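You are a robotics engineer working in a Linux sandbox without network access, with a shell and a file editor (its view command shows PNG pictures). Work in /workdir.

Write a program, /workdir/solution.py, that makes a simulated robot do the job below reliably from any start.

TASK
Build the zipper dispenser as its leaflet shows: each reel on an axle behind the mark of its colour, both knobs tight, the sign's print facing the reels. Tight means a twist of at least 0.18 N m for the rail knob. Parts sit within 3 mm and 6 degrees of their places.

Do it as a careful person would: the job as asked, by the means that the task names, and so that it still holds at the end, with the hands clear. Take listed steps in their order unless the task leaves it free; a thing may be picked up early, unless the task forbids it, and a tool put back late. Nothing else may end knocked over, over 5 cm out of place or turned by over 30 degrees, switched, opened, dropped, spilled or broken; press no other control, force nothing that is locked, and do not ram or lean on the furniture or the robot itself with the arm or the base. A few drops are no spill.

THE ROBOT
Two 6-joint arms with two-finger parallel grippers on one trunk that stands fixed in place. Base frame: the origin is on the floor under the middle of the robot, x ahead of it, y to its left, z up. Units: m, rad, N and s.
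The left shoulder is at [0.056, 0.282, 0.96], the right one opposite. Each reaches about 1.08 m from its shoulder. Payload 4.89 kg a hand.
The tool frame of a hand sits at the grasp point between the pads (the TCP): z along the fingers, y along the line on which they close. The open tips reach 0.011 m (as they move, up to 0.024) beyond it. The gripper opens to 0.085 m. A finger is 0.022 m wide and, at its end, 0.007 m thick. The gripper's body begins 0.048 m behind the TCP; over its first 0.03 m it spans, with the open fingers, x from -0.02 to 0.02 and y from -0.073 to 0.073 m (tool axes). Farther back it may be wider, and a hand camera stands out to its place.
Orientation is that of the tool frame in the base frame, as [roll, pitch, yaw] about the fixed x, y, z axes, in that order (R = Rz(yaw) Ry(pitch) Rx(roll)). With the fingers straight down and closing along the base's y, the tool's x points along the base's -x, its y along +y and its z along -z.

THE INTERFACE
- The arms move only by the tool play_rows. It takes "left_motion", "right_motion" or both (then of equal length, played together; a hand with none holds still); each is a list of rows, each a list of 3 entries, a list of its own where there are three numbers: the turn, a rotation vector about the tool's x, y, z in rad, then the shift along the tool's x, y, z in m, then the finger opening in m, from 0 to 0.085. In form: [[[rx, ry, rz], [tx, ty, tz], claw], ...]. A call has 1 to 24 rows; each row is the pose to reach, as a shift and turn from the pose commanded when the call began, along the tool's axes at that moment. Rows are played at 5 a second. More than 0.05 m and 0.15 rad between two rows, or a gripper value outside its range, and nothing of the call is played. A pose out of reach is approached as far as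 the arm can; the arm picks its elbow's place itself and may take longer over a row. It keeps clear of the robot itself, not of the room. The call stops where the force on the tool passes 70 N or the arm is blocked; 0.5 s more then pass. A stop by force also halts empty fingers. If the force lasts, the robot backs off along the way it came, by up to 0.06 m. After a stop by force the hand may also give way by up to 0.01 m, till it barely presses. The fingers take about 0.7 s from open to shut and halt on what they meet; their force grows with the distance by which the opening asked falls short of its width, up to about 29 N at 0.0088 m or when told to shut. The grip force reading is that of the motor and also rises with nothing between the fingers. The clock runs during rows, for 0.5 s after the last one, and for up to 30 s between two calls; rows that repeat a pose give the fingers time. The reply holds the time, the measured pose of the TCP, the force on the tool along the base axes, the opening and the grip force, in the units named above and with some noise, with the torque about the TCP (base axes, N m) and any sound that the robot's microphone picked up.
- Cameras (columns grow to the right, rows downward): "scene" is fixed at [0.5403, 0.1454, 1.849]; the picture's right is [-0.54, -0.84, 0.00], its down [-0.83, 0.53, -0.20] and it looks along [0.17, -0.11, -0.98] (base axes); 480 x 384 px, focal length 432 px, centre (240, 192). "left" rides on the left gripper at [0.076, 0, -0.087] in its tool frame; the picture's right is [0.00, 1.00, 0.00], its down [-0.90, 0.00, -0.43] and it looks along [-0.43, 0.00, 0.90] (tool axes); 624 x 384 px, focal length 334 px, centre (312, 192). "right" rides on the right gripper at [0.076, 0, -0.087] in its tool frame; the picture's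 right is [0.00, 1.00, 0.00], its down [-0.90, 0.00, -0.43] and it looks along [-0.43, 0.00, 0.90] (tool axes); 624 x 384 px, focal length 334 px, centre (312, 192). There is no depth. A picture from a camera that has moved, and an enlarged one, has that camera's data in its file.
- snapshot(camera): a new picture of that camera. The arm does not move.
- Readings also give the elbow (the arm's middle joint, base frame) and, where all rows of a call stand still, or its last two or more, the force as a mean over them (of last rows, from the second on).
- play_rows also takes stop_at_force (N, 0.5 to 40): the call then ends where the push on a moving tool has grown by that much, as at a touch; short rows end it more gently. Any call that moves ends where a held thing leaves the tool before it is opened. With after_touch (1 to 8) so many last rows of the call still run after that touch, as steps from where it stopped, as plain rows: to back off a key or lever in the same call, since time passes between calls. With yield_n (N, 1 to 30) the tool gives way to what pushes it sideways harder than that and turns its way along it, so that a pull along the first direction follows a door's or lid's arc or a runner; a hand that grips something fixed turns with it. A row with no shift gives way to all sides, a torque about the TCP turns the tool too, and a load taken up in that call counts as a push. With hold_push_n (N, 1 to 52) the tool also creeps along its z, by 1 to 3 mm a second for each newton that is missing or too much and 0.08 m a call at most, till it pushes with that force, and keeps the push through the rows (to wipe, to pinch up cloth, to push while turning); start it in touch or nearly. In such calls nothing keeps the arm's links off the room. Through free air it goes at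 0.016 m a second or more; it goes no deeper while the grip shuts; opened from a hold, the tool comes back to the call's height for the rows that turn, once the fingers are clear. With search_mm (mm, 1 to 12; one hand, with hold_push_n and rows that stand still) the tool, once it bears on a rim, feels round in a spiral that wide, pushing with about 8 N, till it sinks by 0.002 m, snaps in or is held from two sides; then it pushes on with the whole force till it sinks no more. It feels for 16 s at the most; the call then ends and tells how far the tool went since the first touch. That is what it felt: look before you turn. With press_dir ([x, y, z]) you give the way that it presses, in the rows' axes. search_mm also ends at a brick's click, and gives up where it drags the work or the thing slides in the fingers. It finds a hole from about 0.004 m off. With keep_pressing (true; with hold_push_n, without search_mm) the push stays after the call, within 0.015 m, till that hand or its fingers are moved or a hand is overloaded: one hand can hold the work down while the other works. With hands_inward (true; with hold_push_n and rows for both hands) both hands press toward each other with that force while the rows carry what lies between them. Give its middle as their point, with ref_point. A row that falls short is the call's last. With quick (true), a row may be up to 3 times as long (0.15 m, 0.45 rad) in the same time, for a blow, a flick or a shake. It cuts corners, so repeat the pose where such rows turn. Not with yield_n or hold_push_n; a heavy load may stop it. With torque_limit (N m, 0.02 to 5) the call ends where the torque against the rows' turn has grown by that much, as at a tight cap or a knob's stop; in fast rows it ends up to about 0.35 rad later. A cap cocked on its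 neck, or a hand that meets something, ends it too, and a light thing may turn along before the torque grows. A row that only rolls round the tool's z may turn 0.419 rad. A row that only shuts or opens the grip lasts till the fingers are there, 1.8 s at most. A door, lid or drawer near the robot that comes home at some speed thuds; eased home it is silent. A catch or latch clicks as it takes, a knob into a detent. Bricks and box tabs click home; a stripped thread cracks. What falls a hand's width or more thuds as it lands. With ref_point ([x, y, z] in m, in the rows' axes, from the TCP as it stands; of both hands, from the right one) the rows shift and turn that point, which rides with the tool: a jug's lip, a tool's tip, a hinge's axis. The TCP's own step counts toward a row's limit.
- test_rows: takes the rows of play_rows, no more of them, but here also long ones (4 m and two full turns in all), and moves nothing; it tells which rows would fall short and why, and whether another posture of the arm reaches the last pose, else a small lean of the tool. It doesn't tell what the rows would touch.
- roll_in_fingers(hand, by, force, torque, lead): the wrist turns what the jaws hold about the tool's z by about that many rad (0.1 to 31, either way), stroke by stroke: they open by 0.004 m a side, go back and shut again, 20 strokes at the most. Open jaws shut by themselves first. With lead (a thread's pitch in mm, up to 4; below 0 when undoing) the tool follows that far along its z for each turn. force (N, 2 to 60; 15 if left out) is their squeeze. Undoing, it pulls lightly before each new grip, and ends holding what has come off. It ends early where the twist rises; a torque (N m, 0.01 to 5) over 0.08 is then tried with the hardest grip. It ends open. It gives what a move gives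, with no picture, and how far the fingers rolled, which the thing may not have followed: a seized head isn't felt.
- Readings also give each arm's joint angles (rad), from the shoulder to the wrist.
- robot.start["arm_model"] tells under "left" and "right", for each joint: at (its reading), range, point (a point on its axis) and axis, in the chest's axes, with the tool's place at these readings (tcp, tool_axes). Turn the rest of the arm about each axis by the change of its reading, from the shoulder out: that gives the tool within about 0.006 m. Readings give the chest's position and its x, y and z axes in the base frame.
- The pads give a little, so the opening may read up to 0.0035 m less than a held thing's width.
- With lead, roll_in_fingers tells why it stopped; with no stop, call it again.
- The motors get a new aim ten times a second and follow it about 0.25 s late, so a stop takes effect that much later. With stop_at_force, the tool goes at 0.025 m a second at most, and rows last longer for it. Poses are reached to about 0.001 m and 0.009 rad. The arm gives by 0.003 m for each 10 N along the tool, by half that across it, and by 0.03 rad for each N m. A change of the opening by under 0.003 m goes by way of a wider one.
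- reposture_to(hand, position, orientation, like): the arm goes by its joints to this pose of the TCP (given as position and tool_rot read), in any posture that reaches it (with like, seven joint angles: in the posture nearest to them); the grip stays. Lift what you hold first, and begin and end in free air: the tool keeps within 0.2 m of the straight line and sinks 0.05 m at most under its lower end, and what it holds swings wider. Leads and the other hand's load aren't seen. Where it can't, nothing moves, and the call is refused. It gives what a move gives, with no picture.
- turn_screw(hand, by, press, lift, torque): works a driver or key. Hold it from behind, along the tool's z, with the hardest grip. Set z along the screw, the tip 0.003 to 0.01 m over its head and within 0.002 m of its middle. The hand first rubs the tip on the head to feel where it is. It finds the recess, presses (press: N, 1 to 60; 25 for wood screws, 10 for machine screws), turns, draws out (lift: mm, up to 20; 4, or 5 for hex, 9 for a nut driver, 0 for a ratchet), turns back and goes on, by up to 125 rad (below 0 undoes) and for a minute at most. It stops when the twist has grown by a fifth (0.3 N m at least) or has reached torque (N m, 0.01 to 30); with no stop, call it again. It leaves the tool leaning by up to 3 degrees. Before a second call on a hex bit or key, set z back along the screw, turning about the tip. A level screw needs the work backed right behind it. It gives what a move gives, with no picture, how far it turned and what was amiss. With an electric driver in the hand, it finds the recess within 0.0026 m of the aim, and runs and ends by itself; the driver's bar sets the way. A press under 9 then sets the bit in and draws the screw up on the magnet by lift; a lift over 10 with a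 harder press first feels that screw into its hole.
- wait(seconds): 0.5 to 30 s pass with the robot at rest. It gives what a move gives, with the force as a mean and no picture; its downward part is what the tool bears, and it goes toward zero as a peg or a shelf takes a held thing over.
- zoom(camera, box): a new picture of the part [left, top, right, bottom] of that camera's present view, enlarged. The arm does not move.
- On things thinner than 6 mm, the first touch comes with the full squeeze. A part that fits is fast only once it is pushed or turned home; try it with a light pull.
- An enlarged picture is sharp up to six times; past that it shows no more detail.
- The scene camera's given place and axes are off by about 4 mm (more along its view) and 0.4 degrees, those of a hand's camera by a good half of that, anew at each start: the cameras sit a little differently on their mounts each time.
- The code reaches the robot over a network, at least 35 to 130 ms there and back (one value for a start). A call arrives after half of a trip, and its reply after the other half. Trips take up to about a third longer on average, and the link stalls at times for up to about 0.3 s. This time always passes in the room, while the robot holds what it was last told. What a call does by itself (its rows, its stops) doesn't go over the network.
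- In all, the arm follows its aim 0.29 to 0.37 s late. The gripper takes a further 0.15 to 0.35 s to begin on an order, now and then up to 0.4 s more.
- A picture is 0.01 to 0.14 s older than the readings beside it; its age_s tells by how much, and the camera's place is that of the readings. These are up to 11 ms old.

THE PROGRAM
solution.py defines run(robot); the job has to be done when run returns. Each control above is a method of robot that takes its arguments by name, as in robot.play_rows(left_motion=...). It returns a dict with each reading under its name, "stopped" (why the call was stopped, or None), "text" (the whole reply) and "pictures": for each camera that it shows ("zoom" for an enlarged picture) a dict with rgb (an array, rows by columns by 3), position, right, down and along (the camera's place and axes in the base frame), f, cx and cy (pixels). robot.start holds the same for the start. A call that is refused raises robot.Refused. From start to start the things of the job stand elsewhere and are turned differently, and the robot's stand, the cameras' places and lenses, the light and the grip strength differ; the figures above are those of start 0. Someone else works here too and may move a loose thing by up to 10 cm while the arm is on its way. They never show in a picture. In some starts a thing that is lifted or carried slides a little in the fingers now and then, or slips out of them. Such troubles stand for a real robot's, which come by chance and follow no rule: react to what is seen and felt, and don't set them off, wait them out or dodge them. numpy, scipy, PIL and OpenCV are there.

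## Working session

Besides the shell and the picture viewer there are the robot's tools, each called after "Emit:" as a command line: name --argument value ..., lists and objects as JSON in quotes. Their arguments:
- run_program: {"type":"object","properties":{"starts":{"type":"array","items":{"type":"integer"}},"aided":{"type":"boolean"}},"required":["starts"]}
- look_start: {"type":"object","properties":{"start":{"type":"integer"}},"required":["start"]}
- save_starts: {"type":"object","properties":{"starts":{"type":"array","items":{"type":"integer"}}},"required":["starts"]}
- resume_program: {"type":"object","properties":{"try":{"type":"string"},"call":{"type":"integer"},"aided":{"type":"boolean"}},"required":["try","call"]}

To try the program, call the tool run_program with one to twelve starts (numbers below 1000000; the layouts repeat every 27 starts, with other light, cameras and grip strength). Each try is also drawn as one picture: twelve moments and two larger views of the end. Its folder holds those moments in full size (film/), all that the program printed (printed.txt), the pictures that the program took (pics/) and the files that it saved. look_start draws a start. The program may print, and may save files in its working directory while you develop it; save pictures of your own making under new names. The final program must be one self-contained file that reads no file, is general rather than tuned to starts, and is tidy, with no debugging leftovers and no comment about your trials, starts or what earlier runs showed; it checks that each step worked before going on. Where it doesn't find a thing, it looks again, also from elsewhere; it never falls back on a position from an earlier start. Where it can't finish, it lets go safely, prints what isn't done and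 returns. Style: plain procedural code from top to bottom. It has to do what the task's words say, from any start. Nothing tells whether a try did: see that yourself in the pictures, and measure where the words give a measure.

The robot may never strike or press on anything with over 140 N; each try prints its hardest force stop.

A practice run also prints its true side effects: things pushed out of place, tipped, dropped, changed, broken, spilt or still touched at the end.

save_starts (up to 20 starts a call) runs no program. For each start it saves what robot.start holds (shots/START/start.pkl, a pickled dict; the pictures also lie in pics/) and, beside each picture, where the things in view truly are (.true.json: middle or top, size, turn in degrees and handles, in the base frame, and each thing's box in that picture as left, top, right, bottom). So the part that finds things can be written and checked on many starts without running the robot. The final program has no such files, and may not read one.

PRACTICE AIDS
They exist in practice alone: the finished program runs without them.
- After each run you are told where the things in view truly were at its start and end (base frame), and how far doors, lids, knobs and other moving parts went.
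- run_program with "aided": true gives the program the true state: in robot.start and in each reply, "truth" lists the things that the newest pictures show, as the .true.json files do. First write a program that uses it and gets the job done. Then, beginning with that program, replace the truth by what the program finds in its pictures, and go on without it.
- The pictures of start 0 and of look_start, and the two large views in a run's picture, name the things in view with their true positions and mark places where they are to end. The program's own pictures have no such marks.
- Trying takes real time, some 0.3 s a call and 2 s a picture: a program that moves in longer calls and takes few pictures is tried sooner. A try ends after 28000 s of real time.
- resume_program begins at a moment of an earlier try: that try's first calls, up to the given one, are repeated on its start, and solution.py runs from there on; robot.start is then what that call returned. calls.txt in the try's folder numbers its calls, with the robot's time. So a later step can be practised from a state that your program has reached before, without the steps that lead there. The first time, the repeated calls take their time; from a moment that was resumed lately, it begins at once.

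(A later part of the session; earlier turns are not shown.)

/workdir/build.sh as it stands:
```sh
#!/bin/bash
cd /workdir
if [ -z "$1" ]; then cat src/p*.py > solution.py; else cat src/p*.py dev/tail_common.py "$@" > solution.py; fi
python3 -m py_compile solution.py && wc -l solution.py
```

```bash
cd /workdir && cat src/p5_grasp.py
```

```text
# ---------------------------------------------------------- planning grasps

APPROACH = 0.06
ROOM = 0.013
MOST_LEAN = 1.15
ALL_ROUND = range(0, 360, 15)
HEADINGS = [spot(turn(a * EZ), EX) for a in np.radians(ALL_ROUND)]
# Ways to grip: closing axis, width, points between the pads, how far the tips
# pass these (all in mm), and the turns of the fingers about the closing axis.
GRIPS = {
    "upright": [(EY, 24, [(0, 0, z) for z in (56, 46, 34, 16)], (3, 8, 14), range(0, 360, 10)),
                (EX, 50, [(0, 0, z) for z in (56, 46, 34, 16)], (0, 4, 8, 14), range(0, 360, 10))],
    "rail": [(EX, 16, [(0, y, 10) for y in (0, 8, -8, 16, -16, 28, -28)], (0, 3, 6), range(-40, 41, 5))],
    "knob": [(EX, 25, [(0, 0, 10)], (0, 3, 6), ALL_ROUND), (EZ, 20, [(0, 0, 10)], (3,), (0,))],
    "axle": [(EX, 12, [(0, 0, 29)], (6,), (90, 80, 70, 60)), (EX, 12, [(0, 0, 29)], (3,), (90,)),
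             (EX, 12, [(0, 0, 32)], (11,), (45,)), (EX, 12, [(0, 0, 0)], (-5.5,), (47,)),
             (EX, 12, [(0, 0, z) for z in (20, 10, 0)], (0, 6), (30, 20, 10, 0)),
             (EZ, 49, [(0, y, 0) for y in (0, 7, -7)], (4,), (0,))],
    "reel": [(EZ, 26, [(0, 0, 0)], (-23, -27), (0,)), (EX, 84, [(0, 0, 10)], (14, 10), (50, 35, 20))],
    "sign": [(EX, 5, [(0, y, 135) for y in range(-60, 61, 20)], (10, 18), range(-90, 91, 10))],
}
CROWDING = [np.inf, 1.5, 0.7, 0.3, 0.1, 0.03, 0]


def is_snug(width):
    """Whether the open fingers only just pass a thing of this width."""
    return width + ROOM > WIDEST


@functools.lru_cache(None)
def grasps_for(kind):
    """Tool poses in a part's frame, the widths they grip, and how poor their hold is."""
    solids, middle, found = MODELS[kind]["solids"], middle_of({"kind": kind, "pose": np.eye(4)}), []
    for closing, width, points, depths, turns in GRIPS[kind]:
        reach = tip_reach(width * MM)
        pads = np.array([[(x, s * (width / 2 - 2), z) for x in np.linspace(-10, 10, 9) for z in np.arange(-37, 0, 2)]
                         for s in (1, -1)]) * MM + reach * EZ
        palm = skin(hand_solids(width * MM), 0.007)
        palm = palm[(palm[:, 2] < reach - 0.04) & (palm[:, 2] > -0.13)]
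        for point, depth, degrees, side in itertools.product(points, depths, turns, (1, -1)):
            z = spot(turn(np.radians(degrees) * closing), -EX if closing[2] else -EZ)
            G = frame(z, np.cross(side * closing, z), np.array(point) * MM + (depth * MM - reach) * z)
            touching = place(G, pads)[gap_to(solids, place(G, pads)) < 0]
            if len(touching) > 3 and gap_to(solids, place(G, palm)).min() > 4 * MM:
                lever = np.linalg.norm((touching.mean(0) - middle) * (10, 30 if kind == "rail" else 10, 2))
                behind_fingers = max(-spot(inv(G), middle)[0], 0)
                found.append((G, width * MM, len(touching), lever + 10 * behind_fingers + 5 * is_snug(width * MM)))
    poses, widths, touch, costs = map(np.array, zip(*found))
    return poses, widths, 0.4 * np.log(touch.max() / touch) + costs


def same_poses(kind, T):
    spins = [turn(a * EZ) for a in np.radians(ALL_ROUND)] if MODELS[kind]["round"] else [np.eye(4)]
    return np.array([T @ same @ spin for same in MODELS[kind]["same"] for spin in spins])


@functools.lru_cache(None)
def skews_for(kind):
    """Small turns of the hand off square, for tight spots, and their costs for each grasp."""
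    angles = np.radians(list(itertools.product((0, 7, -7, 14, -14), (0,), (0, 8, -8, 16, -16))))
    skews = np.array([nudged(np.eye(4), np.r_[0, 0, 0, a], 0.015 * EZ) for a in angles])
    costs = []
    for G, width, _ in zip(*grasps_for(kind)):
        fingers = hand_points(round((width + ROOM) / MM))
        gaps = gap_to(MODELS[kind]["solids"], place(G @ skews, fingers[fingers[:, 2] > -0.05]))
        costs.append(np.where(gaps.min(1) > 2.5 * MM, np.linalg.norm(angles * (7, 0, 5), axis=1), np.inf))
    return skews, np.transpose(costs)


def tool_costs(hand, tools, widths, ways, field, wanted=True, most_lean=MOST_LEAN):
    """The cost of gripping or letting go at tool poses; infinite where there is no room.

    ways holds the straight ways by which the part comes or goes.
    """
    q, reached = arm_joints(hand, tools)
    q[..., 2] = np.minimum(q[..., 2], arm_joints(hand, shift(0.035 * EZ) @ tools)[0][..., 2] + 0.04)
    lean = np.arccos(np.clip(-tools[..., 2, 2], -1, 1))
    reached &= (lean < most_lean) & wanted & (q[..., 2] > 0.3) & (np.abs(q[..., 5]) < JOINT_RANGE[5, 1] - 0.15)
    gaps, back = np.where(reached, GAPS[-1], -1.0), -APPROACH * tools[..., :3, 2]
    for by, extra in ((0 * back, ROOM), (0 * back, 0), (ways, 0), (back, ROOM), (back / 2, ROOM), (ways / 2, 0)):
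        for width in np.unique(widths):
            live = (gaps >= 0) & (widths == width)
            poses = tools[live]
            poses[:, :3, 3] += np.broadcast_to(by, back.shape)[live]
            gaps[live] = np.minimum(gaps[live], clearance(
                hand, poses, min(width + extra, WIDEST), field, [PARKED[other(hand)]], spare=0.012))
    crowding = np.take(CROWDING, np.searchsorted(GAPS, gaps, "right"))
    tried = sum((distance(tools, T) < 0.02) & (angle(tools, T) < 0.35) for T in STATE["tried grasps"])
    return 0.7 * lean ** 2 + 0.03 * np.abs(q[..., 5]) + strain(q) + crowding + tried


def end_costs(kind, poses, ways, field, wanted=True, most_lean=MOST_LEAN, askew=False):
    """For each hand and grasp: the least cost over these poses of a part, and the pose that has it."""
    grasps, widths, _ = grasps_for(kind)
    skews, extra = skews_for(kind) if askew else (np.eye(4)[None], 0.0)
    tools = poses[:, None, None] @ grasps @ skews[:, None]
    results = []
    for hand in HANDS:
        costs = extra + tool_costs(hand, tools, widths, np.reshape(ways, (-1, 1, 1, 3)), field,
                                   wanted & np.isfinite(extra), most_lean)
        costs, each = costs.reshape(-1, len(grasps)), np.arange(len(grasps))
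        results.append((costs.min(0), tools.reshape(-1, len(grasps), 4, 4)[costs.argmin(0), each] @ inv(grasps)))
    return tuple(map(np.array, zip(*results)))


def way_out(part):
    """The straight way by which a part is lifted from where it lies."""
    up = part["pose"][:3, 2] if part["kind"] == "sign" and part["pose"][2, 2] > 0.95 else EZ
    return up * {"reel": 0.035 + 0.02 * abs(part["pose"][2, 2]), "sign": 0.03}.get(part["kind"], 0.025)


def pick_costs(part, field, **options):
    return end_costs(part["kind"], same_poses(part["kind"], part["pose"]), way_out(part), field, **options)


def best_plan(kind, picking, placing):
    """The hand and grasp that serve best at both ends of a move."""
    grasps, widths, own = grasps_for(kind)
    costs = picking[0] + placing[0] + own
    at = np.unravel_index(costs.argmin(), costs.shape)
    return {"cost": costs[at], "hand": HANDS[at[0]], "grip": inv(grasps[at[1]]), "width": widths[at[1]],
            "from": picking[1][at], "to": placing[1][at]}


def free_spots(field):
    """Level places on the bench, the tray or the front of the base, the roomy and near ones first."""
    chart = STATE["map"]
    ground, points = np.maximum(chart["heights"], field[0]), cell_points(cv2.blur(chart["heights"], (9, 9)))
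    aside = place(inv(on_base((-47, 0, 0))), points)[..., :2]
    rough = (cv2.dilate(ground, disc(0.006)) - cv2.erode(ground, disc(0.006)) > 4 * MM)
    rough |= (ground > chart["tray"] + 3 * MM) & np.any(np.abs(aside) > (0.034, 0.145), -1)
    room = ndimage.distance_transform_edt(~rough & ndimage.binary_closing(chart["known"], disc(0.006))) * CELL
    worth = np.where(room > 0.022, np.minimum(room, 0.06) - 0.09 * np.linalg.norm(aside, axis=-1), -np.inf)
    spots = []
    while len(spots) < 9 and np.isfinite(worth.max()):
        spots.append(points[np.unravel_index(worth.argmax(), worth.shape)])
        worth[np.linalg.norm(points - spots[-1], axis=-1) < 0.13] = -np.inf
    return spots


def resting_poses(kind, field):
    """Poses in which a part can be left on a free spot, each with a cost."""
    standing, flat, on_side = np.eye(4), turn(np.pi / 2 * EX), turn(np.pi / 2 * EY)
    rests = {"upright": (standing, flat, on_side), "knob": (standing, flat), "axle": (flat, standing),
             "reel": (flat, standing), "rail": (), "sign": ()}[kind]
    outside, found = skin(MODELS[kind]["solids"], 0.004), []
    for at, (rank, rest) in itertools.product(free_spots(field), enumerate(rests)):
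        points = place(rest, outside)
        rest = shift(-np.r_[points[:, :2].mean(0), points[:, 2].min()]) @ rest
        for yaw in np.radians(range(0, 1 if MODELS[kind]["round"] and rest[2, 2] > 0.9 else 360 if rank else 180, 30)):
            T = shift(at) @ turn(yaw * EZ) @ rest
            if field[2][cells_of(place(T, outside))].max() < at[2] + 8 * MM:
                found.append((T, 0.3 * rank))
    return found


def likely_grasps(kind, rest, ends, count):
    """Of the grasps that keep off the ground at a resting pose, the count best for each end and turn of the fingers."""
    grasps, widths, own = grasps_for(kind)
    tips = [np.c_[np.full(len(widths), x), side * (widths / 2 + ROOM), tip_reach(widths)]
            for x in (0.011, -0.011) for side in (1, -1)]
    tools = (same_poses(kind, rest) if MODELS[kind]["round"] else rest[None])[:, None] @ grasps
    ground = skin(moved(rest, MODELS[kind]["solids"]), 0.004)[:, 2].min()
    room = place(tools, np.stack(tips, 1))[..., 2].min(-1) - ground
    clear = np.any((room > 1.2 * MM) & (tools[..., 2, 2] < 0), 0)
    alike, likely = grasps[:, :3, :3].reshape(-1, 9) @ grasps[:, :3, :3].reshape(-1, 9).T > 2.9999, False
    for end in ends:
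        costs = np.where(clear, end + own, np.inf)
        likely |= np.isfinite(costs) & ((alike & (costs < costs[:, None])).sum(1) < count)
    return likely


def plan_by_way_of_rest(kind, picking, placing, field, breadth):
    """The first move of the cheapest chain that takes a part to its goal by way of up to three free spots."""
    rests, likely, onward = [], {}, placing[0]
    for T, cost in resting_poses(kind, field):
        if cost not in likely:
            likely[cost] = likely_grasps(kind, T, (picking[0].min(0), placing[0].min(0), 0), breadth)
        rests.append((*pick_costs({"kind": kind, "pose": T}, field, wanted=likely[cost]), cost + 1.5))
    for _ in range(3):
        ends = [(costs + (costs + onward + grasps_for(kind)[2]).min() + cost, poses) for costs, poses, cost in rests]
        onward = np.min([onward] + [costs for costs, _ in ends], 0)
    plans = [dict(best_plan(kind, picking, end), rest=True) for end in ends]
    return min(plans, key=lambda plan: plan["cost"], default={"cost": np.inf})


def plan_move(part, goals, ways, most_lean):
    """How a part is best gripped, and whether it goes to a goal at once or is first set down.

    The search widens while its best plan is poor.
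    """
    kind, field, plans = part["kind"], obstacles([part]), []
    placing = end_costs(kind, goals, ways, field, most_lean=most_lean)
    if np.isinf(placing[0].min()):
        raise Trouble(f"there is no room at the {kind}'s place")
    for poor, askew, breadth in ((0, False, 2), (4.5, True, 2), (9, True, 16)):
        if all(plan["cost"] > poor for plan in plans):
            askew &= not MODELS[kind]["round"]
            picking = pick_costs(part, field, most_lean=max(most_lean, MOST_LEAN), askew=askew)
            plans.append(best_plan(kind, picking, placing))
            if plans[-1]["cost"] > 3.5 and np.isfinite(picking[0]).any():
                plans.append(plan_by_way_of_rest(kind, picking, placing, field, breadth))
    return min(plans, key=lambda plan: plan["cost"])


# ---------------------------------------------------------- handling parts

def let_go(hand):
    """Opens the fingers and backs the hand off along them."""
    part = STATE["held"].pop(hand, None)
    set_claw(hand, (part["width"] if part else float(reading(hand, "grip_width"))) + ROOM)
    if part and is_snug(part["width"]):
        go_straight(hand, shift(0.025 * EZ) @ STATE["aim"][hand], 0.005)
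    backs = [tool(hand) @ shift(-back * APPROACH * EZ) for back in (1, 0.7, 0.4, 0.1)]
    go_straight(hand, next((T for T in backs if arm_joints(hand, T)[1]), backs[-1]), 0.012)


def excess_width(hand):
    return float(reading(hand, "grip_width")) - STATE["held"][hand]["width"]


def play_in_fingers(hand):
    """How far a held part may have shifted and turned; more where it sits askew between the pads."""
    askew = np.clip(excess_width(hand) / 0.004 - 0.25, 0, 1)
    return np.array([0.004, 0.0005, 0.004, 0.01, 0.1, 0.01]) + askew * np.array([0, 0.002, 0, 0.08, 0, 0.08])


def check_hold(hand):
    if not -4.2 * MM < excess_width(hand) < 9 * MM:
        raise Trouble(f"the {STATE['held'][hand]['kind']} isn't in the fingers")


def own_view(hand):
    """A view of the held part by the hand that holds it."""
    part = STATE["held"][hand]
    point = spot(tool(hand), 0.035 * EZ) if part["kind"] in ("rail", "sign") else middle_of(part)
    return picture(hand, point, {"knob": 0.14, "axle": 0.18, "rail": 0.3, "sign": 0.3}.get(part["kind"], 0.2))


def find_in_fingers(hand, views, others, at, good):
    """The held part as these views show it, its hand being at that pose, and whether it has slipped.

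    A slip has to explain the views clearly better than the grip as it was.
    """
    part, slack = STATE["held"][hand], play_in_fingers(hand)
    part = dict(part, pose=at @ part["grip"])
    still = fit(part, views, 2.5 * MM, others, slack * (0.25, 0.8, 0.25, 0.5, 0.15, 0.5), at)
    best = still if still["support"] >= good else refit(part, views, others, slack, at, good)
    # A knob looks much the same however it is turned.
    if best["support"] < min(good, 0.7) and part["kind"] != "knob":
        grip = part["grip"] if excess_width(hand) > 2 * MM else part["square grip"]
        poses = [at @ nudged(grip, np.r_[0, 0, 0, a * EY], 0.01 * EZ) for a in np.radians(np.arange(-96, 97, 4))]
        shifts = np.array([(x, 0, z) for x in range(-26, 27, 2) for z in range(-26, 31, 2)]) * MM @ at[:3, :3].T
        pads = place(at, np.array([(x, 0, z) for x in (-10, 0, 10) for z in range(-12, 25, 4)]) * MM)
        for T in scan(best, views, others, poses, shifts)[:12]:
            tried = fit(dict(part, pose=T), views, 3 * MM, others, slack, at)
            if tried["support"] > best["support"] + 0.08 and gap_to(solids_of(tried), pads).min() < 5 * MM:
                best = tried
    slipped = best["support"] > max(still["support"] + 0.08, 0.42)
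    return best if slipped else still, slipped


def check_grip(hand):
    """Makes sure that the part is still held; where it may have slipped far, the other camera looks too."""
    check_hold(hand)
    part, views = STATE["held"][hand], [dict(own_view(hand), slack=0.2 * MM)]
    seen, slipped = find_in_fingers(hand, views, all_solids([part]), tool(hand), 0.6)
    slipped &= np.linalg.norm(middle_of(seen) - middle_of(part)) > 3 * MM or angle(seen["pose"], part["pose"]) > 0.05
    if slipped or (seen["shown"] > 30 and seen["support"] < 0.42):
        points = skin(solids_of(part), 0.02)
        for _ in range(2):
            view = look(other(hand), points, 0.1 + 1.5 * np.ptp(points, axis=0).max(), (), views, 0.9, [tool(hand)])
            views += [dict(view, slack=1.2 * MM)] if view else []
        seen, slipped = find_in_fingers(hand, views, all_solids([part]), tool(hand), 0.7)
        park(other(hand))
    if seen["shown"] > 30 and seen["support"] < 0.38:
        raise Trouble(f"it doesn't show how the {part['kind']} sits in the fingers", part)
    if slipped:
        part["pose"], part["grip"] = seen["pose"], inv(tool(hand)) @ seen["pose"]


def take_hold(part, plan):
    """Closes a hand on a part, after a last look at where that lies."""
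    hand, grasp = plan["hand"], plan["from"] @ inv(plan["grip"])
    STATE["tried grasps"].append(grasp)
    park(other(hand))
    set_claw(hand, plan["width"] + ROOM)
    if not travel(hand, grasp @ shift(-APPROACH * EZ)):
        raise Trouble(f"there is no way to the {part['kind']}", part)
    view = picture(hand, spot(grasp, 0.015 * EZ), 0.4 if part["kind"] in ("rail", "sign") else 0.16)
    seen = refit(part, [dict(view, slack=0.1 * MM)], all_solids([part]), (0.001,) * 3 + (0.01,) * 3)
    if seen["shown"] > 30 and seen["support"] < 0.35:
        raise Trouble(f"the {part['kind']} has been moved", part)
    change = seen["pose"] @ inv(part["pose"]) if seen["shown"] > 30 else np.eye(4)
    lying = min(same_poses(part["kind"], part["pose"]), key=lambda T: angle(T, plan["from"]))
    grasp, lying = change @ grasp, change @ lying
    settle(hand, grasp @ shift(-APPROACH * EZ))
    go_straight(hand, grasp, 0.005, stop_at_force=5)
    if distance(tool(hand), grasp) > 4 * MM:
        go_straight(hand, grasp @ shift(-APPROACH * EZ))
        raise Trouble(f"the fingers met something at the {part['kind']}", part)
    excess = set_claw(hand, 0) - plan["width"]
    # Fingers that come askew either turn the part square or hold it as it lies.
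    part.update(pose=lying if excess > 2 * MM else change @ plan["from"], home=lying, grasp=grasp, width=plan["width"])
    part["grip"], part["square grip"] = inv(tool(hand)) @ part["pose"], plan["grip"]
    STATE["held"][hand] = part
    if not -4.2 * MM < excess < 9 * MM:
        let_go(hand)
        raise Trouble(f"the fingers missed the {part['kind']}", part)


def pick_up(part, plan):
    hand, way = plan["hand"], way_out(part)
    take_hold(part, plan)
    if go_straight(hand, shift(way) @ STATE["aim"][hand], 0.005, stop_at_force=20):
        slide(hand, part["home"], 0.004, stop_at_force=4)
        let_go(hand)
        raise Trouble(f"the {part['kind']} didn't come up", part)
    check_grip(hand)


def tool_for(hand, T):
    """The pose of the hand that puts its part at T."""
    return T @ inv(STATE["held"][hand]["grip"])


def slide(hand, T, stride, **options):
    """Shifts the held part to the place of T without turning the hand."""
    lever = (STATE["held"][hand]["pose"] - tool(hand))[:3, 3]
    return go_straight(hand, pose(STATE["aim"][hand][:3, :3], T[:3, 3] - lever), stride, **options)


def is_near(hand, T):
    """Whether a small move of the hand puts its part at T."""
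    return distance(tool(hand), tool_for(hand, T)) < 8 * MM and angle(tool(hand), tool_for(hand, T)) < 0.11


def carry(hand, goal, way):
    """Brings the held part to where its straight way to the goal begins; tells what stopped it there, if anything."""
    part = STATE["held"][hand]
    for _ in range(4):
        extras = np.array([0.015, 0.008, 0.002])
        halts = np.array([shift(way + extra * unit(way)) @ goal for extra in extras])
        gaps = np.minimum(gauge(hand, obstacles([part]))(tool_for(hand, halts)), 2 * MM)
        order = np.lexsort((np.where(gaps < 0, extras, -extras), -gaps))
        halt = next((T for T in halts[order] if travel(hand, tool_for(hand, T))), None)
        if halt is None:
            STATE["tried grasps"].append(tool_for(hand, goal))
            raise Trouble(f"there is no way for the {part['kind']}", part)
        check_grip(hand)
        if is_near(hand, halt):
            settle(hand, tool_for(hand, halt))
            return slide(hand, shift(way) @ goal, 0.004, stop_at_force=4)
    raise Trouble(f"the {part['kind']} keeps slipping in the fingers", part)


def take_aim(hand, anchor, seat, sights):
    """Where the hand's own readings have the held part's seat on an anchor, as both cameras see these two.

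    sights are sets of points that the other hand is to look at.
    """
    part = STATE["held"][hand]
    others, views, end = all_solids([part, anchor]), [own_view(hand)], tool_for(hand, anchor["pose"] @ seat)
    for points in sights:
        view = look(other(hand), points, 0.17, (), views, 0.9, [tool(hand), end, end @ shift(-APPROACH * EZ)])
        views += [view] if view else []
    views = against(anchor, views, others + solids_of(part))
    if max(view["support"] for view in views) < 0.45:
        raise Trouble(f"the {anchor['kind']} isn't where it was")
    at = views[0]["correction"] @ tool(hand)
    seen, slipped = find_in_fingers(hand, views, others + solids_of(anchor), at, 0.8)
    if seen["support"] > 0.42 and (slipped or len(views) > 1):
        part["grip"] = inv(at) @ seen["pose"]
    return inv(views[0]["correction"]) @ anchor["pose"] @ seat


def push(hand, goal, way, force, stride=1.5 * MM, beyond=3 * MM):
    """Moves the held part toward its goal till it meets a force; gives the distance left."""
    slide(hand, shift(-beyond * unit(way)) @ goal, stride, stop_at_force=force)
    check_hold(hand)
    return (STATE["held"][hand]["pose"] - goal)[:3, 3] @ unit(way)


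def wiggle(hand, way):
    """Rubs the held part round under a light push, so that it drops into the hole on whose rim it stands."""
    t = np.linspace(0, 1, 22)
    radius = np.interp(t, (0, 0.3, 0.85, 1), (0, 2, 3.5, 0))
    steps = np.c_[radius * np.cos(16 * t), radius * np.sin(16 * t), np.full(len(t), -2.5)] * MM
    play(hand, [shift(step) @ STATE["aim"][hand] for step in place(frame(way, EX), steps)], stop_at_force=12)


def set_down(hand, goal, way=0.008 * EZ):
    """Lowers the held part till it rests, and lets go."""
    if not carry(hand, goal, way) and push(hand, goal, way, 2.5, 1 * MM, 0.02) > 0.012:
        wiggle(hand, way)
        push(hand, goal, way, 2.5, 1 * MM, 0.02)
    let_go(hand)


def put_aside(hand, worth_of_home=1):
    """Leaves the held part on a free spot or where it came from."""
    part = STATE["held"][hand]
    kind, home, field = part["kind"], part["home"], obstacles([part])
    homes = [home] + [frame(EZ, home[:3, 0], home[:3, 3])] * (kind == "sign" and home[2, 2] > 0.95)
    choices = resting_poses(kind, field) + [(T, 1 if kind == "upright" else -worth_of_home) for T in homes]
    choices = [(same, cost) for T, cost in choices for same in same_poses(kind, T)]
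    goals, costs = map(np.array, zip(*choices, (part["grasp"] @ part["grip"], 20)))
    way = way_out(dict(part, pose=home))
    costs = costs + tool_costs(hand, tool_for(hand, goals), part["width"], way, field, most_lean=1.6)
    if np.isinf(costs.min()):
        raise Trouble(f"there is no place for the {kind}")
    set_down(hand, goals[costs.argmin()], way)


def clear_hands():
    """Sets down what a hand still holds, and parks both arms."""
    for hand in list(STATE["held"]):
        try:
            check_hold(hand)
            put_aside(hand)
        except Trouble:
            if reading(hand, "grip_width") > 1.5 * MM:
                drop = spot(tool(hand), 0.025 * EZ)[2] - STATE["map"]["bench"]
                go_straight(hand, shift(-drop * EZ) @ STATE["aim"][hand], 0.004, stop_at_force=3)
            let_go(hand)
    for hand in sorted(HANDS, key=lambda hand: -tool(hand)[2, 3]):
        park(hand)


def come_before(poses, opening, part, onward=0 * EZ):
    """Brings a hand in front of the best of these poses at a part, with room to go onward; gives that hand or None."""
    field = obstacles([part])
    costs = np.array([tool_costs(hand, poses, max(opening - ROOM, 0), onward, field) for hand in HANDS])
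    order = np.argsort(costs, None, "stable")[:min(np.isfinite(costs).sum(), 4)]
    for side, n in zip(*np.unravel_index(order, costs.shape)):
        hand = HANDS[side]
        park(other(hand))
        set_claw(hand, opening)
        if travel(hand, poses[n] @ shift(-APPROACH * EZ)):
            settle(hand, poses[n] @ shift(-APPROACH * EZ))
            return hand
    return None


def poses_behind(part, ahead):
    """Poses of the shut fingers just behind a part, from which they can push it ahead."""
    across, heights = np.cross(EZ, ahead), skin(solids_of(part), 0.003)[:, 2]
    fingers, found = hand_points(0)[hand_points(0)[:, 2] > -0.02], []
    for height, aside, lean, x in itertools.product(np.linspace(heights.min() + 5 * MM, heights.max() - 5 * MM, 3),
                                                    (0, 0.008, -0.008), (0, -0.4, 0.4), (ahead, across)):
        z, tips = unit(lean * ahead - EZ), np.r_[middle_of(part)[:2], height] + aside * across
        poses = np.array([frame(z, x, tips - back * ahead - tip_reach(0) * z) for back in np.arange(0, 0.1, 0.002)])
        T = poses[np.argmax(gap_to(solids_of(part), place(poses, fingers)).min(1) > 3 * MM)]
        found += [T, T @ turn(np.pi * EZ)]
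    return np.array(found)


def push_clear(part):
    """Pushes a part that leaves the fingers no room toward the open."""
    field, points = obstacles([part]), skin(solids_of(part), 0.005)

    def cost(step):
        swept = points + np.outer((0.3, 0.6, 1), step)[:, None] + 4 * MM * EZ
        gripping = pick_costs(dict(part, pose=shift(step) @ part["pose"]), field)[0].min()
        return 200 * np.mean(swept[..., 2] < field[0][cells_of(swept)]) + min(gripping, 20) + 20 * step[0]

    steps = np.array([length * heading for length in (0.035, 0.07) for heading in HEADINGS])
    costs = np.array([cost(step) for step in steps])
    for step in steps[np.argsort(costs, kind="stable")[:np.sum(costs < 25)]]:
        hand = come_before(poses_behind(part, unit(step)), 0, part, step)
        if hand:
            break
    else:
        raise Trouble(f"there is no way to the {part['kind']}")
    behind = STATE["aim"][hand] @ shift(APPROACH * EZ)
    if not go_straight(hand, behind, 0.004, stop_at_force=3):
        go_straight(hand, shift(step) @ behind, 0.003, stop_at_force=10)
        part["pose"] = shift((tool(hand) - behind)[:3, 3] - 3 * MM * unit(step)) @ part["pose"]
        go_straight(hand, shift(-3 * MM * unit(step)) @ STATE["aim"][hand], 0.003)
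    go_straight(hand, STATE["aim"][hand] @ shift(-APPROACH * EZ))


def take_up(part, extra=0):
    """Picks a part up with whatever grasp is easiest, each having an extra cost; gives the hand."""
    costs, poses = pick_costs(part, obstacles([part]))
    plan = best_plan(part["kind"], (costs, poses), (costs + extra, poses))
    if np.isinf(plan["cost"]):
        push_clear(part)
        raise Trouble(f"the {part['kind']} had to be pushed clear", part)
    pick_up(part, plan)
    return plan["hand"]


def candidates(kind, goals, ways):
    """The loose parts of a kind, each seen from close by: any on the base, then the easiest, then the doubtful."""
    def effort(part):
        field = obstacles([part])
        plan = best_plan(kind, pick_costs(part, field), end_costs(kind, goals, ways, field))
        return not lies_on_base(part), part["support"] < CERTAIN, plan["cost"]

    loose = loose_parts(kind)
    loose += confirmed_doubts(kind, lambda part: lies_on_base(part) and part["support"] > 0.35)
    for part in sorted(loose, key=effort) if len(loose) > 1 else loose:
        if inspect(part):
            yield part
        elif part["support"] > CERTAIN:
            raise Trouble(f"the {kind} isn't where it was")
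    yield from confirmed_doubts(kind)


def fetch(parts, anchor, goals, ways, most_lean=MOST_LEAN):
    """Picks up one of these parts so that it can go to one of the goals; gives the hand and its seat on the anchor."""
    hemmed_in = []
    for part in parts:
        for _ in range(5):
            plan = plan_move(part, goals, ways, most_lean)
            if np.isinf(plan["cost"]):
                hemmed_in += [part] * (part["kind"] not in ("reel", "sign"))
                break
            pick_up(part, plan)
            if not plan.get("rest"):
                return plan["hand"], inv(anchor["pose"]) @ plan["to"]
            set_down(plan["hand"], plan["to"])
            if not inspect(part):
                raise Trouble(f"the {part['kind']} didn't stay where it was laid")
        if hemmed_in and lies_on_base(hemmed_in[0]):
            break
    if hemmed_in:
        push_clear(hemmed_in[0])
        raise Trouble(f"the {hemmed_in[0]['kind']} had to be pushed clear", hemmed_in[0])
    raise Trouble("no such part is to be seen where it can be gripped")
```

Emit:
run_program --starts '[32,29]' --aided true

```text
start 32: the program ran to its end; ended at 440 s after 308 calls; force stops 0; side effects: none; picture: runs/029_start32/film.png
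truly, at the start (base frame, m): slotted upright middle [0.973, -0.247, 0.781], turned -64.0 degrees; slotted upright middle [0.738, -0.366, 0.781], turned -97.0 degrees; slotted upright middle [0.642, -0.303, 0.79], turned 91.0 degrees; slotted upright middle [0.717, -0.132, 0.792], turned -90.0 degrees; slotted upright middle [0.742, -0.245, 0.778], turned -85.0 degrees; reel axle middle [0.653, 0.408, 0.767], turned 180.0 degrees; black zipper tape reel middle [0.744, 0.298, 0.791], turned 180.0 degrees; reel axle middle [0.653, 0.318, 0.767], turned 180.0 degrees; pink zipper tape reel middle [0.863, 0.418, 0.791], turned 180.0 degrees; reel axle middle [0.647, -0.142, 0.767], turned 180.0 degrees; teal zipper tape reel middle [0.745, 0.418, 0.791], turned 180.0 degrees; reel axle middle [0.647, -0.232, 0.767], turned 180.0 degrees; yellow zipper tape reel middle [0.862, 0.298, 0.791], turned 180.0 degrees; guide rail middle [0.657, 0.073, 0.756], turned -90.0 degrees; header sign middle [0.894, -0.197, 0.828], turned -90.0 degrees; rail knob middle [0.654, 0.253, 0.759], turned -90.0 degrees
truly, at the end (base frame, m): slotted upright middle [0.973, -0.247, 0.781], turned -64.0 degrees; slotted upright middle [0.738, -0.366, 0.781], turned -97.0 degrees; slotted upright middle [0.642, -0.303, 0.79], turned 91.0 degrees; slotted upright middle [0.815, 0.184, 0.796], turned -90.0 degrees; slotted upright middle [0.742, -0.245, 0.778], turned -85.0 degrees; reel axle middle [0.653, 0.408, 0.767], turned 180.0 degrees; black zipper tape reel middle [0.744, 0.298, 0.791], turned 180.0 degrees; reel axle middle [0.653, 0.318, 0.767], turned 180.0 degrees; pink zipper tape reel middle [0.863, 0.418, 0.791], turned 180.0 degrees; reel axle middle [0.647, -0.142,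 0.767], turned 180.0 degrees; teal zipper tape reel middle [0.745, 0.418, 0.791], turned 180.0 degrees; reel axle middle [0.647, -0.232, 0.767], turned 180.0 degrees; yellow zipper tape reel middle [0.862, 0.298, 0.791], turned 180.0 degrees; guide rail middle [0.657, 0.073, 0.756], turned -90.0 degrees; header sign middle [0.895, -0.197, 0.828], turned -90.0 degrees; rail knob middle [0.606, 0.309, 0.753], turned 81.0 degrees

start 29: the program ran to its end; ended at 417 s after 306 calls; force stops 0; side effects: none; picture: runs/029_start29/film.png
truly, at the start (base frame, m): slotted upright middle [0.66, -0.325, 0.79], turned 72.0 degrees; slotted upright middle [0.762, -0.315, 0.79], turned 177.0 degrees; slotted upright middle [0.965, -0.043, 0.752], turned -24.0 degrees; slotted upright middle [0.956, -0.197, 0.781], turned 14.0 degrees; slotted upright middle [0.606, -0.147, 0.781], turned 158.0 degrees; reel axle middle [0.653, 0.408, 0.767], turned 180.0 degrees; black zipper tape reel middle [0.744, 0.298, 0.791], turned 180.0 degrees; reel axle middle [0.653, 0.318, 0.767], turned 180.0 degrees; pink zipper tape reel middle [0.863, 0.418, 0.791], turned 180.0 degrees; reel axle middle [0.647, -0.142, 0.767], turned 180.0 degrees; teal zipper tape reel middle [0.745, 0.418, 0.791], turned 180.0 degrees; reel axle middle [0.647, -0.232, 0.767], turned 180.0 degrees; yellow zipper tape reel middle [0.862, 0.298, 0.791], turned 180.0 degrees; guide rail middle [0.635, 0.072, 0.756], turned 88.0 degrees; header sign middle [0.894, -0.197, 0.828], turned -90.0 degrees; rail knob middle [0.654, 0.253, 0.759], turned -90.0 degrees
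truly, at the end (base frame, m): slotted upright middle [0.66, -0.325, 0.79], turned 72.0 degrees; slotted upright middle [0.762, -0.315, 0.79], turned 177.0 degrees; slotted upright middle [0.965, -0.043, 0.752], turned -24.0 degrees; slotted upright middle [0.956, -0.197, 0.781], turned 14.0 degrees; slotted upright middle [0.814, 0.184, 0.796], turned 90.0 degrees; reel axle middle [0.653, 0.408, 0.767], turned 180.0 degrees; black zipper tape reel middle [0.744, 0.298, 0.791], turned 180.0 degrees; reel axle middle [0.653, 0.318, 0.767], turned 180.0 degrees; pink zipper tape reel middle [0.863, 0.418, 0.791], turned 180.0 degrees; reel axle middle [0.647, -0.142, 0.767], turned 180.0 degrees; teal zipper tape reel middle [0.745, 0.418, 0.791], turned 180.0 degrees; reel axle middle [0.647, -0.232, 0.767], turned 180.0 degrees; yellow zipper tape reel middle [0.862, 0.298, 0.791], turned 180.0 degrees; guide rail middle [0.635, 0.072, 0.756], turned 88.0 degrees; header sign middle [0.894, -0.197, 0.828], turned -90.0 degrees; rail knob middle [0.596, 0.261, 0.753], turned -95.0 degrees
```

```bash
cd /workdir && for s in 32 29; do echo == $s; cut -c1-220 runs/029_start$s/log.txt | grep -v "wander\|let go" | head -70; done
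```

```text
== 32
[43 t=73 real=45] ===== clear_hands ()
[43 t=73 real=45] checkpoint clear_hands
[241 t=250 real=175]  refit follow base sup 0.98 moved [-0.2 -0.  -0. ] [-0.   0.  -0.1]
[241 t=250 real=321] survey 64 cpu 159
[241 t=250 real=321]      base [803.2  72.3 759.9] tilt 0.0 yaw -0.1 sup 0.00 lik 0.00
[241 t=250 real=321]      sign [ 893.8 -197.7  828. ] tilt 3.1 yaw -0.1 sup 0.75 lik 0.93
[241 t=250 real=321]      reel [863.2 297.3 792.5] tilt 90.1 yaw 0.0 sup 0.77 lik 0.96
[241 t=250 real=321]      reel [745.2 297.2 791.2] tilt 89.9 yaw -0.1 sup 0.77 lik 0.94
[241 t=250 real=321]      reel [745.3 417.3 791.9] tilt 90.0 yaw -0.0 sup 0.76 lik 0.89
[241 t=250 real=321]      reel [863.4 416.9 792.5] tilt 89.8 yaw 0.1 sup 0.78 lik 0.82
[241 t=250 real=321]      rail [657.3  72.3 758.1] tilt 0.4 yaw -0.1 sup 0.82 lik 1.00
[241 t=250 real=321]      upright [ 737.8 -366.7  777.2] tilt 0.2 yaw 172.8 sup 0.89 lik 0.85
[241 t=250 real=321]      upright [ 716.8 -132.8  788.2] tilt 0.2 yaw -0.1 sup 0.83 lik 0.82
[241 t=250 real=321]      upright [ 641.8 -303.6  786.3] tilt 0.1 yaw 0.6 sup 0.82 lik 0.81
[241 t=250 real=321]      upright [ 972.8 -247.9  777.7] tilt 0.1 yaw 26.3 sup 0.81 lik 0.79
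[241 t=250 real=321]      upright [ 745.2 -245.2  776.9] tilt 93.0 yaw -94.0 sup 0.89 lik 0.49
[241 t=250 real=321]      axle [ 647.3 -142.6  765.2] tilt 89.8 yaw -0.1 sup 0.84 lik 0.97
[241 t=250 real=321]      axle [ 647.3 -232.5  765.4] tilt 89.5 yaw -0.2 sup 0.82 lik 0.95
[241 t=250 real=321]      axle [653.5 407.4 766.1] tilt 90.1 yaw -0.2 sup 0.69 lik 0.86
[241 t=250 real=321]      axle [653.6 316.7 767.7] tilt 95.8 yaw -8.9 sup 0.60 lik 0.86
[241 t=250 real=321]      knob [654.8 252.5 757.6] tilt 3.4 yaw 0.0 sup 0.88 lik 0.75
[241 t=250 real=321]      knob [ 772.  -232.6  761.3] tilt 101.9 yaw 95.6 sup 0.52 lik 0.63
[241 t=250 real=321]      ? axle [1062.1  152.1  863.4] tilt 79.9 yaw -28.6 sup 0.50 lik 0.64
[241 t=250 real=321]      ? axle [1015.6 -115.   808. ] tilt 23.1 yaw -38.0 sup 0.47 lik 0.70
[241 t=250 real=321]      ? upright [ 805.  -162.   754.3] tilt 91.1 yaw 0.1 sup 0.43 lik 0.61
[241 t=250 real=321]      ? rail [1049.9   95.5  855.4] tilt 4.4 yaw 176.3 sup 0.45 lik 0.49
[241 t=250 real=321]      ? knob [ 759.4 -208.6  749.3] tilt 86.6 yaw 91.6 sup 0.40 lik 0.57
[241 t=250 real=321] ===== fit_upright ((11, 112, 0),)
[241 t=250 real=321] checkpoint upright
[248 t=291 real=345] inspect True upright [ 717.  -132.9  787.4] tilt 0.3 yaw -0.3 sup 0.77 cpu 0.8
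[248 t=291 real=346]   plan_move cost 0.15 cpu 1
[248 t=291 real=346] plan left cost 0.15 w 50  z pick [   0.3    0.4 -100. ] z place [  -0.   -0. -100.] tcp in part [-0.  -0.  51.4] to [814.4 184.3 770.9] skew 0
[255 t=306 real=355]  refit take_hold upright sup 0.84 moved [ 0.6 -0.2  1.4] [-0.2  0.1 -0. ]
[258 t=314 real=361]  picked, width 50.4 force [-0.1  0.4 -0.4]
[260 t=317 real=365]  fingers check_grip upright  n 115 sup 0.63 w 50.4 moved [-0.3  0.8 -0.4] [ 0.4  0.3 -0.1] off square 0.3 cpu 0
[263 t=321 real=370]  fingers check_grip upright  n 115 sup 0.67 w 50.4 moved [-0.5  0.5 -0.4] [ 0.3  0.3 -0.1] off square 0.3 cpu 0
[269 t=330 real=379]  refit follow base sup 0.85 moved [-0.2  0.1 -0. ] [-0.  0.  0.]
[269 t=330 real=380]  fingers take_aim upright  n 270 sup 0.77 w 50.4 moved [ 0.3  1.3 -1.8] [ 0.5  0.1 -0. ] off square 0.4 l 0.78 [-0.2 -0.2 -0.3] r 0.84 [ 0.5 -0.3  0.9] cpu 1
[272 t=336 real=384]     play_rows stopped: stopped in row 9 (left hand): the force on the tool changed by as much as was asked; the commanded pose now li
[272 t=336 real=384]   push left 14.4 [-0.2 -0.5 -0.9] [ 20.   0. -10.]
[273 t=341 real=392]   wiggle [ 0.4 -0.2  0. ]
[274 t=344 real=397]   push left 0.9 [-0.3  1.   3.4] [ 70. -70. -10.]
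[275 t=347 real=400]   push left 0.6 [-4.3 -0.8 15.6] [ 30. 170.  20.]
[279 t=352 real=404]  refit follow base sup 0.86 moved [ 0.3 -0.1 -0. ] [-0.  0. -0.]
[279 t=352 real=404]  refit is_seated upright sup 0.79 moved [-0.5  0.5 -0.1] [0.9 0.2 0.2] l 0.85 [-0.8  0.2 -0.3] r 0.85 [0.  0.  0.8]
[287 t=364 real=415] inspect True knob [654.8 252.4 758.3] tilt 0.0 yaw 0.0 sup 0.73 cpu 4.5
[296 t=405 real=450]   dragged knob [588.8 252.4 760.6] tilt 0.0 yaw 0.0 sup 0.73
[296 t=405 real=450] pushed knob [588.8 252.4 760.6] tilt 0.0 yaw 0.0 sup 0.73
[306 t=427 real=480] inspect False knob [588.8 252.4 760.6] tilt 0.0 yaw 0.0 sup 0.73 cpu 16.1
[306 t=427 real=480] False knob [588.8 252.4 760.6] tilt 0.0 yaw 0.0 sup 0.73
[306 t=427 real=480] ===== clear_hands ()
[306 t=427 real=480] checkpoint clear_hands
== 29
[43 t=71 real=44] ===== clear_hands ()
[43 t=71 real=44] checkpoint clear_hands
[241 t=242 real=183]  refit follow base sup 0.74 moved [0.1 0.2 0. ] [-0.   0.  -0.1]
[241 t=242 real=339] survey 64 cpu 168
[241 t=242 real=339]      base [803.   72.5 759.7] tilt 0.0 yaw -0.2 sup 0.00 lik 0.00
[241 t=242 real=339]      sign [ 893.2 -197.3  827.7] tilt 3.3 yaw -0.3 sup 0.83 lik 0.99
[241 t=242 real=339]      reel [862.9 297.2 792.2] tilt 90.2 yaw -0.1 sup 0.76 lik 0.97
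[241 t=242 real=339]      reel [745.1 297.  790.8] tilt 90.1 yaw -0.1 sup 0.77 lik 0.91
[241 t=242 real=339]      reel [863.4 416.7 792.3] tilt 89.9 yaw -0.0 sup 0.76 lik 0.92
[241 t=242 real=339]      reel [745.4 417.1 792. ] tilt 90.0 yaw -0.1 sup 0.77 lik 0.87
[241 t=242 real=339]      rail [635.1  70.5 758.8] tilt 3.4 yaw 177.8 sup 0.74 lik 0.94
[241 t=242 real=339]      upright [ 761.2 -315.4  786.9] tilt 0.3 yaw -93.1 sup 0.73 lik 0.88
[241 t=242 real=339]      upright [ 659.3 -325.3  787.2] tilt 0.2 yaw 162.3 sup 0.73 lik 0.85
[241 t=242 real=339]      upright [961.2 -43.9 751.5] tilt 90.2 yaw 86.7 sup 0.77 lik 0.64
[241 t=242 real=339]      upright [ 605.7 -147.2  778.4] tilt 0.2 yaw 68.3 sup 0.69 lik 0.84
[241 t=242 real=339]      upright [ 955.2 -197.4  777.3] tilt 0.4 yaw 103.8 sup 0.67 lik 0.83
[241 t=242 real=339]      axle [ 647.2 -142.2  766.2] tilt 91.3 yaw 0.0 sup 0.81 lik 0.93
[241 t=242 real=339]      axle [ 647.4 -232.   765.9] tilt 91.0 yaw -0.1 sup 0.70 lik 0.96
[241 t=242 real=339]      axle [653.5 317.  766.1] tilt 90.9 yaw -0.3 sup 0.67 lik 0.87
[241 t=242 real=339]      axle [653.6 406.9 766.5] tilt 91.1 yaw -0.2 sup 0.65 lik 0.84
[241 t=242 real=339]      knob [654.7 252.3 757.1] tilt 2.9 yaw -0.7 sup 0.86 lik 0.77
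[241 t=242 real=339]      knob [ 703.7 -257.9  756.4] tilt 6.0 yaw -1.8 sup 0.67 lik 0.92
[241 t=242 real=339]      ? axle [1086.3   81.4  810.1] tilt 9.7 yaw -65.0 sup 0.44 lik 0.79
[241 t=242 real=339]      ? knob [ 795.3 -279.4  755.2] tilt 93.6 yaw -179.2 sup 0.52 lik 0.49
[241 t=242 real=339]      ? rail [1073.    74.1  825.3] tilt 0.5 yaw -2.0 sup 0.51 lik 0.48
[241 t=242 real=339]      ? axle [1099.8  100.5  812.2] tilt 14.6 yaw -74.6 sup 0.45 lik 0.60
[241 t=242 real=339]      ? upright [ 723.1 -182.4  757.1] tilt 91.5 yaw -179.6 sup 0.40 lik 0.63
[241 t=242 real=339] ===== fit_upright ((11, 112, 0),)
[241 t=242 real=339] checkpoint upright
[248 t=282 real=365] inspect True upright [ 605.3 -147.5  776.6] tilt 0.1 yaw 67.9 sup 0.74 cpu 0.8
[248 t=282 real=366]   plan_move cost 0.12 cpu 1
[248 t=282 real=366] plan left cost 0.12 w 50  z pick [   0.2    0.1 -100. ] z place [  -0.1    0.  -100. ] tcp in part [ 0.   0.  51.4] to [814.4 184.4 770.7] skew 0
[255 t=296 real=375]  refit take_hold upright sup 0.83 moved [ 1.2 -0.3  0.8] [-0.2 -0.2  0.2]
[258 t=303 real=379]  picked, width 49.9 force [-0.7  0.2  0.8]
[260 t=306 real=382]  fingers check_grip upright  n 115 sup 0.73 w 49.9 moved [-0.3  0.9 -0.1] [0.1 0.8 0.1] off square 0.7 cpu 0
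[263 t=310 real=387]  fingers check_grip upright  n 114 sup 0.70 w 49.9 moved [-0.5  1.3  0.1] [0.2 0.8 0.1] off square 0.7 cpu 0
[269 t=319 real=395]  refit follow base sup 0.83 moved [-0.3 -0.5  0. ] [-0.  0.  0.]
[269 t=319 real=395]  fingers take_aim upright  n 243 sup 0.81 w 49.9 moved [ 0.   1.6 -1.2] [0.1 0.4 0.1] off square 0.3 l 0.83 [-0.   0.6 -0.4] r 0.86 [ 0.6 -0.7  0.6] cpu 0
[272 t=326 real=401]   push left 0.6 [-0.4  0.4  2. ] [ 20.  10. -30.]
[273 t=328 real=404]   push left 0.6 [-2.4  1.9 14.7] [ 50. 150.  20.]
[277 t=333 real=408]  refit follow base sup 0.89 moved [-0.1 -0.   0. ] [-0.   0.   0.1]
[277 t=333 real=408]  refit is_seated upright sup 0.85 moved [ 0.4 -0.6  0. ] [-1.  -0.1  0.1] l 0.85 [-0.2  0.4 -0.5] r 0.91 [ 0.6 -0.6  0.5]
[285 t=345 real=419] inspect True knob [654.8 252.6 758.1] tilt 0.0 yaw 0.0 sup 0.79 cpu 3.5
[294 t=384 real=452]   dragged knob [588.1 253.3 758.2] tilt 0.0 yaw 0.0 sup 0.79
[294 t=384 real=452] pushed knob [588.1 253.3 758.2] tilt 0.0 yaw 0.0 sup 0.79
[304 t=404 real=481] inspect True knob [598.7 260.5 750. ] tilt 0.0 yaw 0.0 sup 0.49 cpu 15.4
[304 t=404 real=481] True knob [598.7 260.5 750. ] tilt 0.0 yaw 0.0 sup 0.49
[304 t=404 real=481] ===== clear_hands ()
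[304 t=404 real=481] checkpoint clear_hands
```

```bash
cd /workdir && ./build.sh && python3 dev/lint.py; cmp solution.py bak/solution_clean_1208.py && echo same
```

```text
2488 solution.py
never used {'_'}
long lines []
same
```

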